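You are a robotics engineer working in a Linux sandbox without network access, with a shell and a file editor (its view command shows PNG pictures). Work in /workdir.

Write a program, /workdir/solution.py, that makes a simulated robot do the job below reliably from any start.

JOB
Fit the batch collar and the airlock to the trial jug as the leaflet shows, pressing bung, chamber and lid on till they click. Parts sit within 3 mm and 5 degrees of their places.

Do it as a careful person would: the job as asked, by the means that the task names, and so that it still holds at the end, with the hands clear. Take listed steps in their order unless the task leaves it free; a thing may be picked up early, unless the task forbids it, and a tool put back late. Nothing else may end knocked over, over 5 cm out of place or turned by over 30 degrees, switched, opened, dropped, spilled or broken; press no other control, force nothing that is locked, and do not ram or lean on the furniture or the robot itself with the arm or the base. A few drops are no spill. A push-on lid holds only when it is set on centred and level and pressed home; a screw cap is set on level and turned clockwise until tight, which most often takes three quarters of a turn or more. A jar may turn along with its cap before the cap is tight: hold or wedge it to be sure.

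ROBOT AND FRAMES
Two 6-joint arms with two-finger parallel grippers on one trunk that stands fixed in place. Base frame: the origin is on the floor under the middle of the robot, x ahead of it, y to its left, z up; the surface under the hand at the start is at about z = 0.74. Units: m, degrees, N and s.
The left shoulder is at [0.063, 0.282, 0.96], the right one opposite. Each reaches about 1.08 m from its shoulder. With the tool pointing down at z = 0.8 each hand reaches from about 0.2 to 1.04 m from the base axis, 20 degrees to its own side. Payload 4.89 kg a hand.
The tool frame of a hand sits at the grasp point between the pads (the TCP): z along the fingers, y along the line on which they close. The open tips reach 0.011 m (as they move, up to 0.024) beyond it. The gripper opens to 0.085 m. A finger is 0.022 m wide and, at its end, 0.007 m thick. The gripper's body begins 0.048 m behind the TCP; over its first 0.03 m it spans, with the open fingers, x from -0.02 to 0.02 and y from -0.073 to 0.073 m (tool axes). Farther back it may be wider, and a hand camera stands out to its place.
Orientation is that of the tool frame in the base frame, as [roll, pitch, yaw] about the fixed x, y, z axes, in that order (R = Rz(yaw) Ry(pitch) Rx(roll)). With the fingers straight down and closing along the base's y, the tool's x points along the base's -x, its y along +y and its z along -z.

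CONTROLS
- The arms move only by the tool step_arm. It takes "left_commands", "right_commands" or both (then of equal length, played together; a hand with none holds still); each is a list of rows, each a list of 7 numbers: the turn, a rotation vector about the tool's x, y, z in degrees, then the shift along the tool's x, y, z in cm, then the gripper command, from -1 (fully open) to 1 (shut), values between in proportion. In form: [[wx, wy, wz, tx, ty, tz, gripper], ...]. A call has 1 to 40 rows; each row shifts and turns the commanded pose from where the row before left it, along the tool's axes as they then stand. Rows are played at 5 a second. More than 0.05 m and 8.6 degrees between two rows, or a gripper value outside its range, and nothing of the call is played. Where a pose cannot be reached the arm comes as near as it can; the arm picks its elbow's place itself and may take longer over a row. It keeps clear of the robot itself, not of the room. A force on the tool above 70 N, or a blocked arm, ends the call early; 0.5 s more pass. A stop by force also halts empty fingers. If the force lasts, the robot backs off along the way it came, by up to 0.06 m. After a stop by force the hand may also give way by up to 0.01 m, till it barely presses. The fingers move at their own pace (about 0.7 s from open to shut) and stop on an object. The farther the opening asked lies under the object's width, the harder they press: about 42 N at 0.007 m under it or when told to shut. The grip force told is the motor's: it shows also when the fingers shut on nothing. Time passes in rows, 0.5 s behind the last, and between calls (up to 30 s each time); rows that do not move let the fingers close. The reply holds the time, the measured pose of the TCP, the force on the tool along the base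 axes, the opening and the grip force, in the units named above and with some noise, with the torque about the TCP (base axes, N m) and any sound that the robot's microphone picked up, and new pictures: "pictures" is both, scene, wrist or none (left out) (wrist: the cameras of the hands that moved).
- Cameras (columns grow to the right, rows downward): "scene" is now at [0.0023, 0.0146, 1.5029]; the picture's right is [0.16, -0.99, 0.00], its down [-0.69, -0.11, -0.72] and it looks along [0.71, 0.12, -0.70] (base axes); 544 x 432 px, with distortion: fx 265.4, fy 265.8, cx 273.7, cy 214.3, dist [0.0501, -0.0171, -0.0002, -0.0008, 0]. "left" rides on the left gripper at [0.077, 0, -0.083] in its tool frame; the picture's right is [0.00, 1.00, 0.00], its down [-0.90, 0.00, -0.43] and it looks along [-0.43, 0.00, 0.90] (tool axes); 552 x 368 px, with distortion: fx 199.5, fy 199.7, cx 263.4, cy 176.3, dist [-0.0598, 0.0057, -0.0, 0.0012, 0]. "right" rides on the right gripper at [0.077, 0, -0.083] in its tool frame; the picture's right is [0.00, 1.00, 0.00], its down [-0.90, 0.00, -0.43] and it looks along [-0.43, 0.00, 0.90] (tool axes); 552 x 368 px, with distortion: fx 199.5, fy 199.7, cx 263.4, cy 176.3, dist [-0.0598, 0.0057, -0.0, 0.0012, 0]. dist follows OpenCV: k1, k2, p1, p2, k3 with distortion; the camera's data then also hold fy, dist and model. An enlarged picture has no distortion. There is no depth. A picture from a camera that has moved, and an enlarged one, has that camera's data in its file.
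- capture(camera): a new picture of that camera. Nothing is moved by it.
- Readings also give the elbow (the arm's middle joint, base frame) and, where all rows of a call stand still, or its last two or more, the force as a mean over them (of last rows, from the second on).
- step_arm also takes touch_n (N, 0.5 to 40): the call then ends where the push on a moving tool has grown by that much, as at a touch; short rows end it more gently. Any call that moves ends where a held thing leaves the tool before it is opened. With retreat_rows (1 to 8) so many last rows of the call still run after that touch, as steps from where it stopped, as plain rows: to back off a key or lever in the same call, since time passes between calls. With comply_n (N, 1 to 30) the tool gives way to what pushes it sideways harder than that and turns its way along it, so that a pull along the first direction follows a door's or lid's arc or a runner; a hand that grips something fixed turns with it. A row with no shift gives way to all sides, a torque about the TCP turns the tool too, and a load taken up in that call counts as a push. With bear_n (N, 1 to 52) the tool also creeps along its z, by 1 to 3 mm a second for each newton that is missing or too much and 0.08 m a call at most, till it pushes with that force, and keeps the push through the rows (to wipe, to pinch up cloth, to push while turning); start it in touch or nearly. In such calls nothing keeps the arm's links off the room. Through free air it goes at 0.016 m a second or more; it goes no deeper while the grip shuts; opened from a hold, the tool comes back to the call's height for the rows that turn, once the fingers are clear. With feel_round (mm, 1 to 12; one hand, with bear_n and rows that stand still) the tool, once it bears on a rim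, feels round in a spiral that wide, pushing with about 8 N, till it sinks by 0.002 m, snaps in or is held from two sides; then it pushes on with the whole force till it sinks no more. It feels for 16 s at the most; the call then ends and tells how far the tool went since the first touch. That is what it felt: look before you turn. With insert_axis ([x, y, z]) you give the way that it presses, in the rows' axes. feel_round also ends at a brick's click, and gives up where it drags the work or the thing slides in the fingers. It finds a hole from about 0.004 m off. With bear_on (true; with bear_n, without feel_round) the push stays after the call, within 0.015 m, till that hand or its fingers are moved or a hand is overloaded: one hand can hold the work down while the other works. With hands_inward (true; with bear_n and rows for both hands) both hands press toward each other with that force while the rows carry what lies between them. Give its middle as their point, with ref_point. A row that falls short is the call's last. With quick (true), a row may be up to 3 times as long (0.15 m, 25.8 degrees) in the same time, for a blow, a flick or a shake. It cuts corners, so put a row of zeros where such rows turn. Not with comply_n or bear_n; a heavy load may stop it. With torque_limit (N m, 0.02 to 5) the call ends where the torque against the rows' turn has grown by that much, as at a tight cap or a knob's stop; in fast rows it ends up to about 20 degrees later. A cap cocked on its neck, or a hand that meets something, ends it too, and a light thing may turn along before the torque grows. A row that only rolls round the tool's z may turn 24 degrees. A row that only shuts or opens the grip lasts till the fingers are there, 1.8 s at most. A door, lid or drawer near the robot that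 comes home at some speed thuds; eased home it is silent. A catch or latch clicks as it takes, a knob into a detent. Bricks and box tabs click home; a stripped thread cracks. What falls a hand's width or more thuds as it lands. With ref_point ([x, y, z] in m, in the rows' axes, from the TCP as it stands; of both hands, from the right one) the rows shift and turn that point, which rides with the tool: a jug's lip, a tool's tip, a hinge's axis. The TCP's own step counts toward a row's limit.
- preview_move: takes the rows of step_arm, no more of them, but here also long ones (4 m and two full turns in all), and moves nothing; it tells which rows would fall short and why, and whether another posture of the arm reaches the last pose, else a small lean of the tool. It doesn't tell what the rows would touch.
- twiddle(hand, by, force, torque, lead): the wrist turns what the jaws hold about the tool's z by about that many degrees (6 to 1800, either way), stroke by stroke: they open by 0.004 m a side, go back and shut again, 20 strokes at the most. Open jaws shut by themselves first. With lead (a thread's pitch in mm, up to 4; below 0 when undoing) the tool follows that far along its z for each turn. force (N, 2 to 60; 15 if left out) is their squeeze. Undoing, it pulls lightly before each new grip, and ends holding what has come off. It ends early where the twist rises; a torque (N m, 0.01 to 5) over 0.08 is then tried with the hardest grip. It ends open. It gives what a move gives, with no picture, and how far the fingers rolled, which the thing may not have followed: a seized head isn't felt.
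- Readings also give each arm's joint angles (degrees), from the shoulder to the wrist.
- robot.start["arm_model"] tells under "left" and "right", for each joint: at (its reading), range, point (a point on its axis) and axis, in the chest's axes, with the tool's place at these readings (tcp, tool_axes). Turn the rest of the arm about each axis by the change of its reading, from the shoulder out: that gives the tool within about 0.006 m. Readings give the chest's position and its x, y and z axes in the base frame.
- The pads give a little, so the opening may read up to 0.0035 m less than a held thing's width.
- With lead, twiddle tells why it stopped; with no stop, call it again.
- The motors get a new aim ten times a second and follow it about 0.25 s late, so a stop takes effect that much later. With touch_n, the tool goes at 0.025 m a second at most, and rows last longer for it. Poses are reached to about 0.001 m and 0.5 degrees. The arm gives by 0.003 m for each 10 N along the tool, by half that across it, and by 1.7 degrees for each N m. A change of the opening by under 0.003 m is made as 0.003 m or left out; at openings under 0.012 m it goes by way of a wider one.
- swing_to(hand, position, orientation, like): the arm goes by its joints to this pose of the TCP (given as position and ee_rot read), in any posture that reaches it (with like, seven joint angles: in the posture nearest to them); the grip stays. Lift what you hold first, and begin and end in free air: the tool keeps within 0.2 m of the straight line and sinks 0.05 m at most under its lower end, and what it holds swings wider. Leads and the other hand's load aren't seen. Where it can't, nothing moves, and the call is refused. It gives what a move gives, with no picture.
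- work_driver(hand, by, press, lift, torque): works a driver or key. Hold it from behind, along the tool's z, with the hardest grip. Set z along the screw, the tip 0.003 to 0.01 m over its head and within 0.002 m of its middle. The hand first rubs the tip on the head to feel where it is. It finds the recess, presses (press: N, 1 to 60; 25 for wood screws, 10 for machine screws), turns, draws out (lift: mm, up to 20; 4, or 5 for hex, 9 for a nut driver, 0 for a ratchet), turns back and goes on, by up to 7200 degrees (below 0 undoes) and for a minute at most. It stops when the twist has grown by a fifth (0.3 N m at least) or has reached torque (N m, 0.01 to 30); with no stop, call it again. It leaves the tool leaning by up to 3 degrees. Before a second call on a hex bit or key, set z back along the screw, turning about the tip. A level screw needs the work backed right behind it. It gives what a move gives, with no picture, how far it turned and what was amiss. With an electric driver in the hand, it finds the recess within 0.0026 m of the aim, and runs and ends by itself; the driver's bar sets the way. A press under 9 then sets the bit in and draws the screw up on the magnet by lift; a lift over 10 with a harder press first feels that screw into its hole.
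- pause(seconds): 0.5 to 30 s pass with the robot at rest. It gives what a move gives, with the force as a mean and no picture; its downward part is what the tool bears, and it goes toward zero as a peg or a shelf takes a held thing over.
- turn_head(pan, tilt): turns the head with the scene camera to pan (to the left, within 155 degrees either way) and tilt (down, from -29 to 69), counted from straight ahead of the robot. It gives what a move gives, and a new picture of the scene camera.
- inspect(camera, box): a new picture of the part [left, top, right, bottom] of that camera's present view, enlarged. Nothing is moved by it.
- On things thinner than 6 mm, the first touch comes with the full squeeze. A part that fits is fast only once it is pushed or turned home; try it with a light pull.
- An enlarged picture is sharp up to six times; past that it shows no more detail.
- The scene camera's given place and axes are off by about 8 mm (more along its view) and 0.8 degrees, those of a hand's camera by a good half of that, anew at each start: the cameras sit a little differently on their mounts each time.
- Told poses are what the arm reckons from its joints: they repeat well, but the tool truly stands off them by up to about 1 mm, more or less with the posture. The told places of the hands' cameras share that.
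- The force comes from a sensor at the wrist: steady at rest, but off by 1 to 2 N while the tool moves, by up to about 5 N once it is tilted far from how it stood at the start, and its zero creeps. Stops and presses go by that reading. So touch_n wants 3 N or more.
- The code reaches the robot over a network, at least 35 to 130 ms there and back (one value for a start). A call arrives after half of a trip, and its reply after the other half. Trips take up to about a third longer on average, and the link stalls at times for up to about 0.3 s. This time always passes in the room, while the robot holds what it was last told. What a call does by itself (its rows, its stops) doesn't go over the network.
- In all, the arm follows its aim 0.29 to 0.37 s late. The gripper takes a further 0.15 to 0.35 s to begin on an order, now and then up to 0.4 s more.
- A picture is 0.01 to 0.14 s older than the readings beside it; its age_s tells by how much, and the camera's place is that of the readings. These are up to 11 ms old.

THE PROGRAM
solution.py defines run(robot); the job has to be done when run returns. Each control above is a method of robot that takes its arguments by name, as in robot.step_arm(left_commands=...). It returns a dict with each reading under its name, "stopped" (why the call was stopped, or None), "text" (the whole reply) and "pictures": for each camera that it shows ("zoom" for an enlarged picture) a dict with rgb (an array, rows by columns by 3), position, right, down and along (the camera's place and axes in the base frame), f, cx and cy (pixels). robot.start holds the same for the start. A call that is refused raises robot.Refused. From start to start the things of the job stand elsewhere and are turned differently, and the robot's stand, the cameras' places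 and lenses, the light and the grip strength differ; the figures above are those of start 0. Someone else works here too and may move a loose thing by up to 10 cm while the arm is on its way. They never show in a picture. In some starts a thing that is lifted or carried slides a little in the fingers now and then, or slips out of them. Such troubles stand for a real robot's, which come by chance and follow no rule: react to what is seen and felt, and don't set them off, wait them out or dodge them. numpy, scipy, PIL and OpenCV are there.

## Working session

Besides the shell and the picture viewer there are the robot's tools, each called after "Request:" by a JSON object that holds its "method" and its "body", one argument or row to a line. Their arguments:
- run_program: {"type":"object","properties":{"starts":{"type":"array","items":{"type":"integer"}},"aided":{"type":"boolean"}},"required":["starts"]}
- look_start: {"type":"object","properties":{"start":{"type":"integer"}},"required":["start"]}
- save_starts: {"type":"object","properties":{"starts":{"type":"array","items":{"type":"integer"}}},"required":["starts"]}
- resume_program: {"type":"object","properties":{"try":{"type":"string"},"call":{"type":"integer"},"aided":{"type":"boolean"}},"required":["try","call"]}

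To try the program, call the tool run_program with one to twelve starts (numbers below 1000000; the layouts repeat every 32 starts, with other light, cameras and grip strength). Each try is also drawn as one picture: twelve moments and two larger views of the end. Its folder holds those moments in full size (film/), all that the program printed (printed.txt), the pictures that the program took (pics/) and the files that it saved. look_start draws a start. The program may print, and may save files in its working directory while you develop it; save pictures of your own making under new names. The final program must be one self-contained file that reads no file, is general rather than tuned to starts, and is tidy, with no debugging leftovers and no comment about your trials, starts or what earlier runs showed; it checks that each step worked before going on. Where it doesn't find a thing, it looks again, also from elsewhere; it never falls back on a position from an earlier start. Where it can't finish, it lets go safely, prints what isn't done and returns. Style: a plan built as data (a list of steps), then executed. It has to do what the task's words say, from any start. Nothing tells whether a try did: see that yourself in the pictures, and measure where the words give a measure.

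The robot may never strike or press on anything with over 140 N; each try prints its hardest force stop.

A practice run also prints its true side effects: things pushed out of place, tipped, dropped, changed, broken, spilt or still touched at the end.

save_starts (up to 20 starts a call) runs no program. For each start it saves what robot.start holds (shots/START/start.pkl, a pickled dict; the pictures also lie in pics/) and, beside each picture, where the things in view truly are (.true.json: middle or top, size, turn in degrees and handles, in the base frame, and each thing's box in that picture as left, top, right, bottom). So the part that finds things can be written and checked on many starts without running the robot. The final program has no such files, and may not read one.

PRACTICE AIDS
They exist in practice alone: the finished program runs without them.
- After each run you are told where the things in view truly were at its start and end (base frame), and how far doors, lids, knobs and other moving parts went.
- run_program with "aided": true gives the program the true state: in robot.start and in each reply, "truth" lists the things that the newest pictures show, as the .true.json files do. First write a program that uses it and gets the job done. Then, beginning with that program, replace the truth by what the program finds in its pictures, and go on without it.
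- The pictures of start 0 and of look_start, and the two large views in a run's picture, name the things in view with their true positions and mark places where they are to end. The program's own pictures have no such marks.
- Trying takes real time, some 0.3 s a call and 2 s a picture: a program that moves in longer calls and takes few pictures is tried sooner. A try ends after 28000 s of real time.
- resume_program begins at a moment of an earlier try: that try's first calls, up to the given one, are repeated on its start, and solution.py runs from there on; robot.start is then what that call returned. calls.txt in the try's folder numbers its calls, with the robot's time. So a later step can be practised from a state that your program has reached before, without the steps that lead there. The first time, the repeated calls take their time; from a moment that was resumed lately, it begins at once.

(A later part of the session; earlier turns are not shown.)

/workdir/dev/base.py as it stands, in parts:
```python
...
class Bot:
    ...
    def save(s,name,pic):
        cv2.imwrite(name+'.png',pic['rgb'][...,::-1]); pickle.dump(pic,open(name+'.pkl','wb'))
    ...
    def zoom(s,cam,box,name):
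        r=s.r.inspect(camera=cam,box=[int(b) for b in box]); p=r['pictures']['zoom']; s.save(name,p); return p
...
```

View /workdir/dev/m27.png

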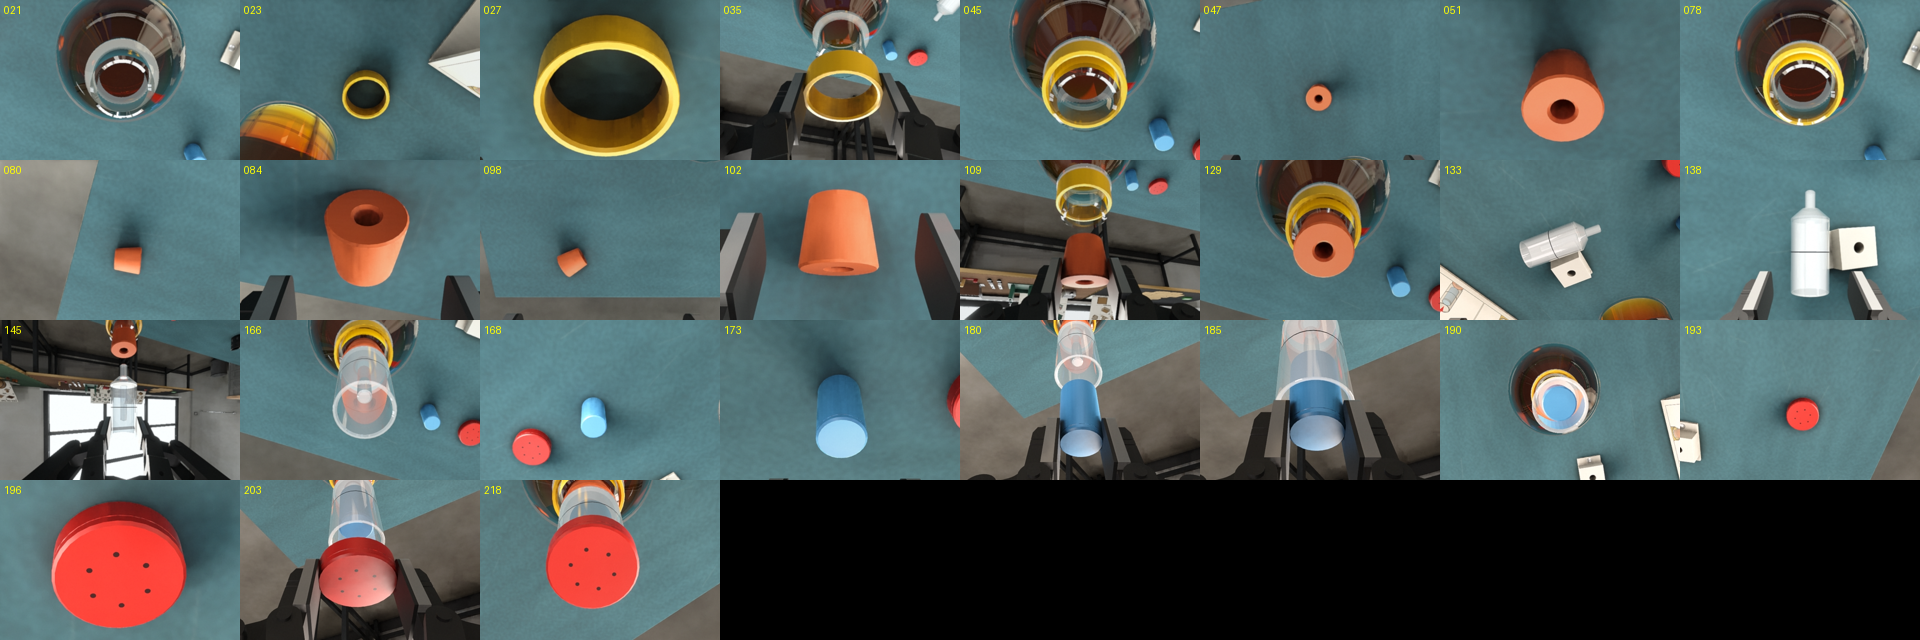

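View /workdir/dev/m30.png

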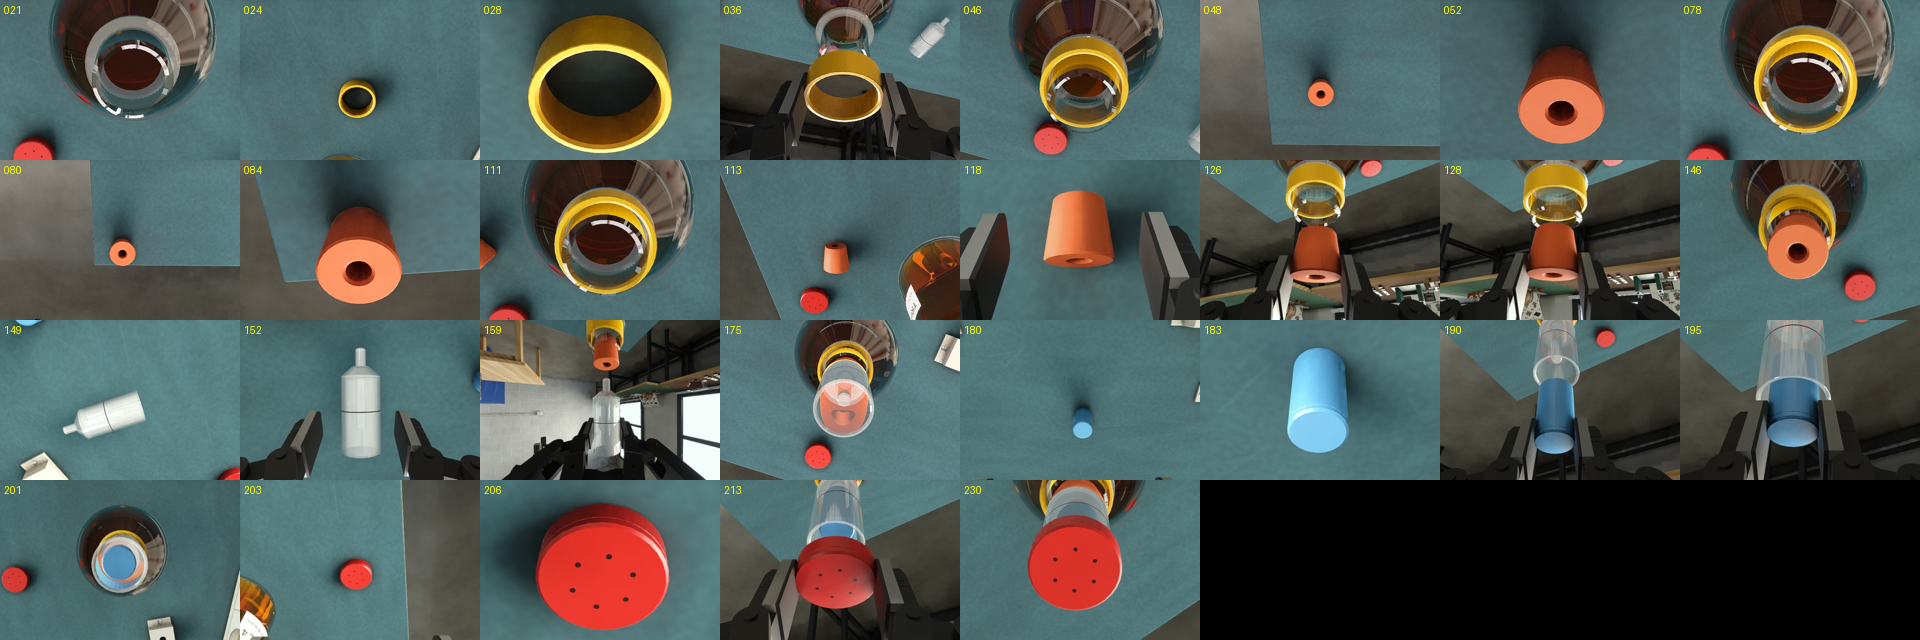

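```bash
cd /workdir && python3 - <<'E'
from PIL import Image, ImageDraw
import glob
W,H=240,160; n=8
m=Image.new('RGB',(n*W,3*H))
for r,(d,a) in enumerate((('034_start31',2),('034_start26',2),('032_start16',17))):
    for i,f in enumerate(sorted(glob.glob(f'runs/{d}/pics/*zoom.png'))[a:a+n]):
        im=Image.open(f).convert('RGB').resize((W,H)); ImageDraw.Draw(im).text((4,4),d[4:]+' '+f[-12:-9],fill='yellow'); m.paste(im,(i*W,r*H))
m.save('dev/m.png')
E
cmp solution.py bak/final_v1.py && echo same; grep -n '^import\|^from' solution.py
```

```text
same
2:from contextlib import suppress
3:from dataclasses import dataclass, field, replace
5:import cv2
6:import numpy as np
7:from scipy import ndimage
8:from scipy.optimize import least_squares
9:from scipy.spatial.transform import Rotation
```

View /workdir/dev/m.png

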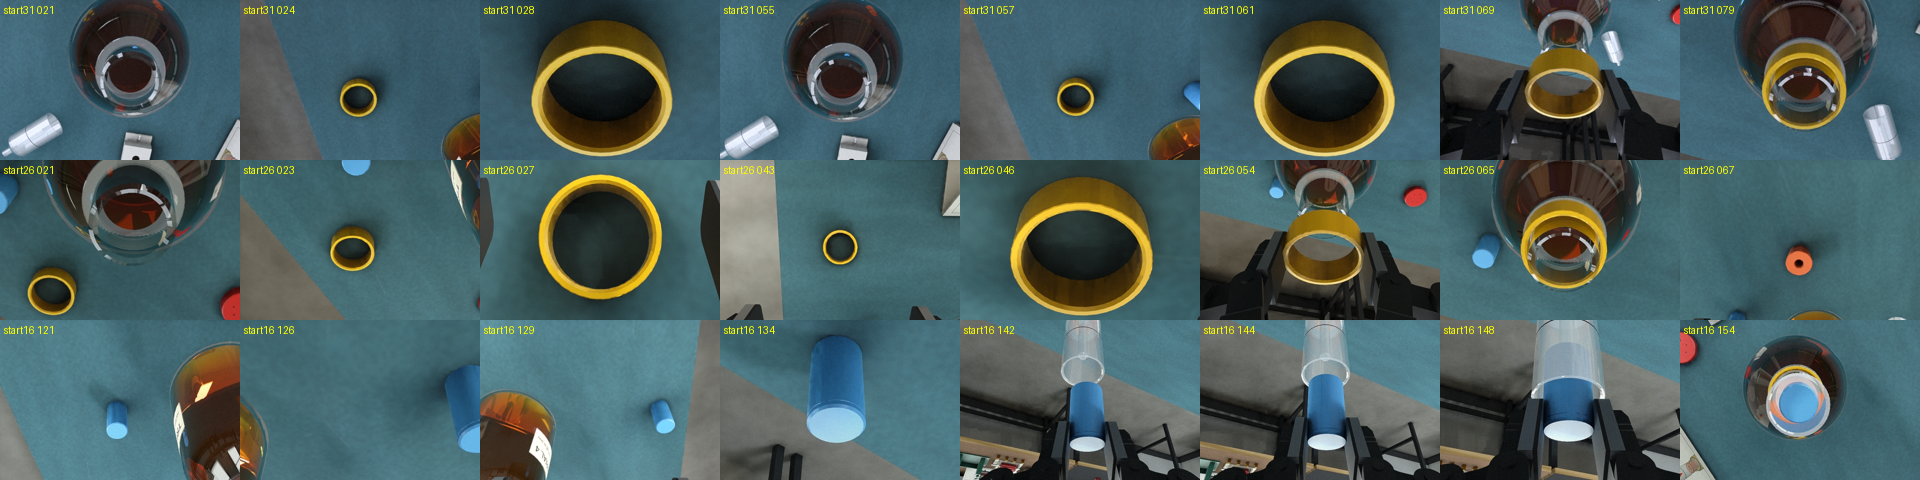

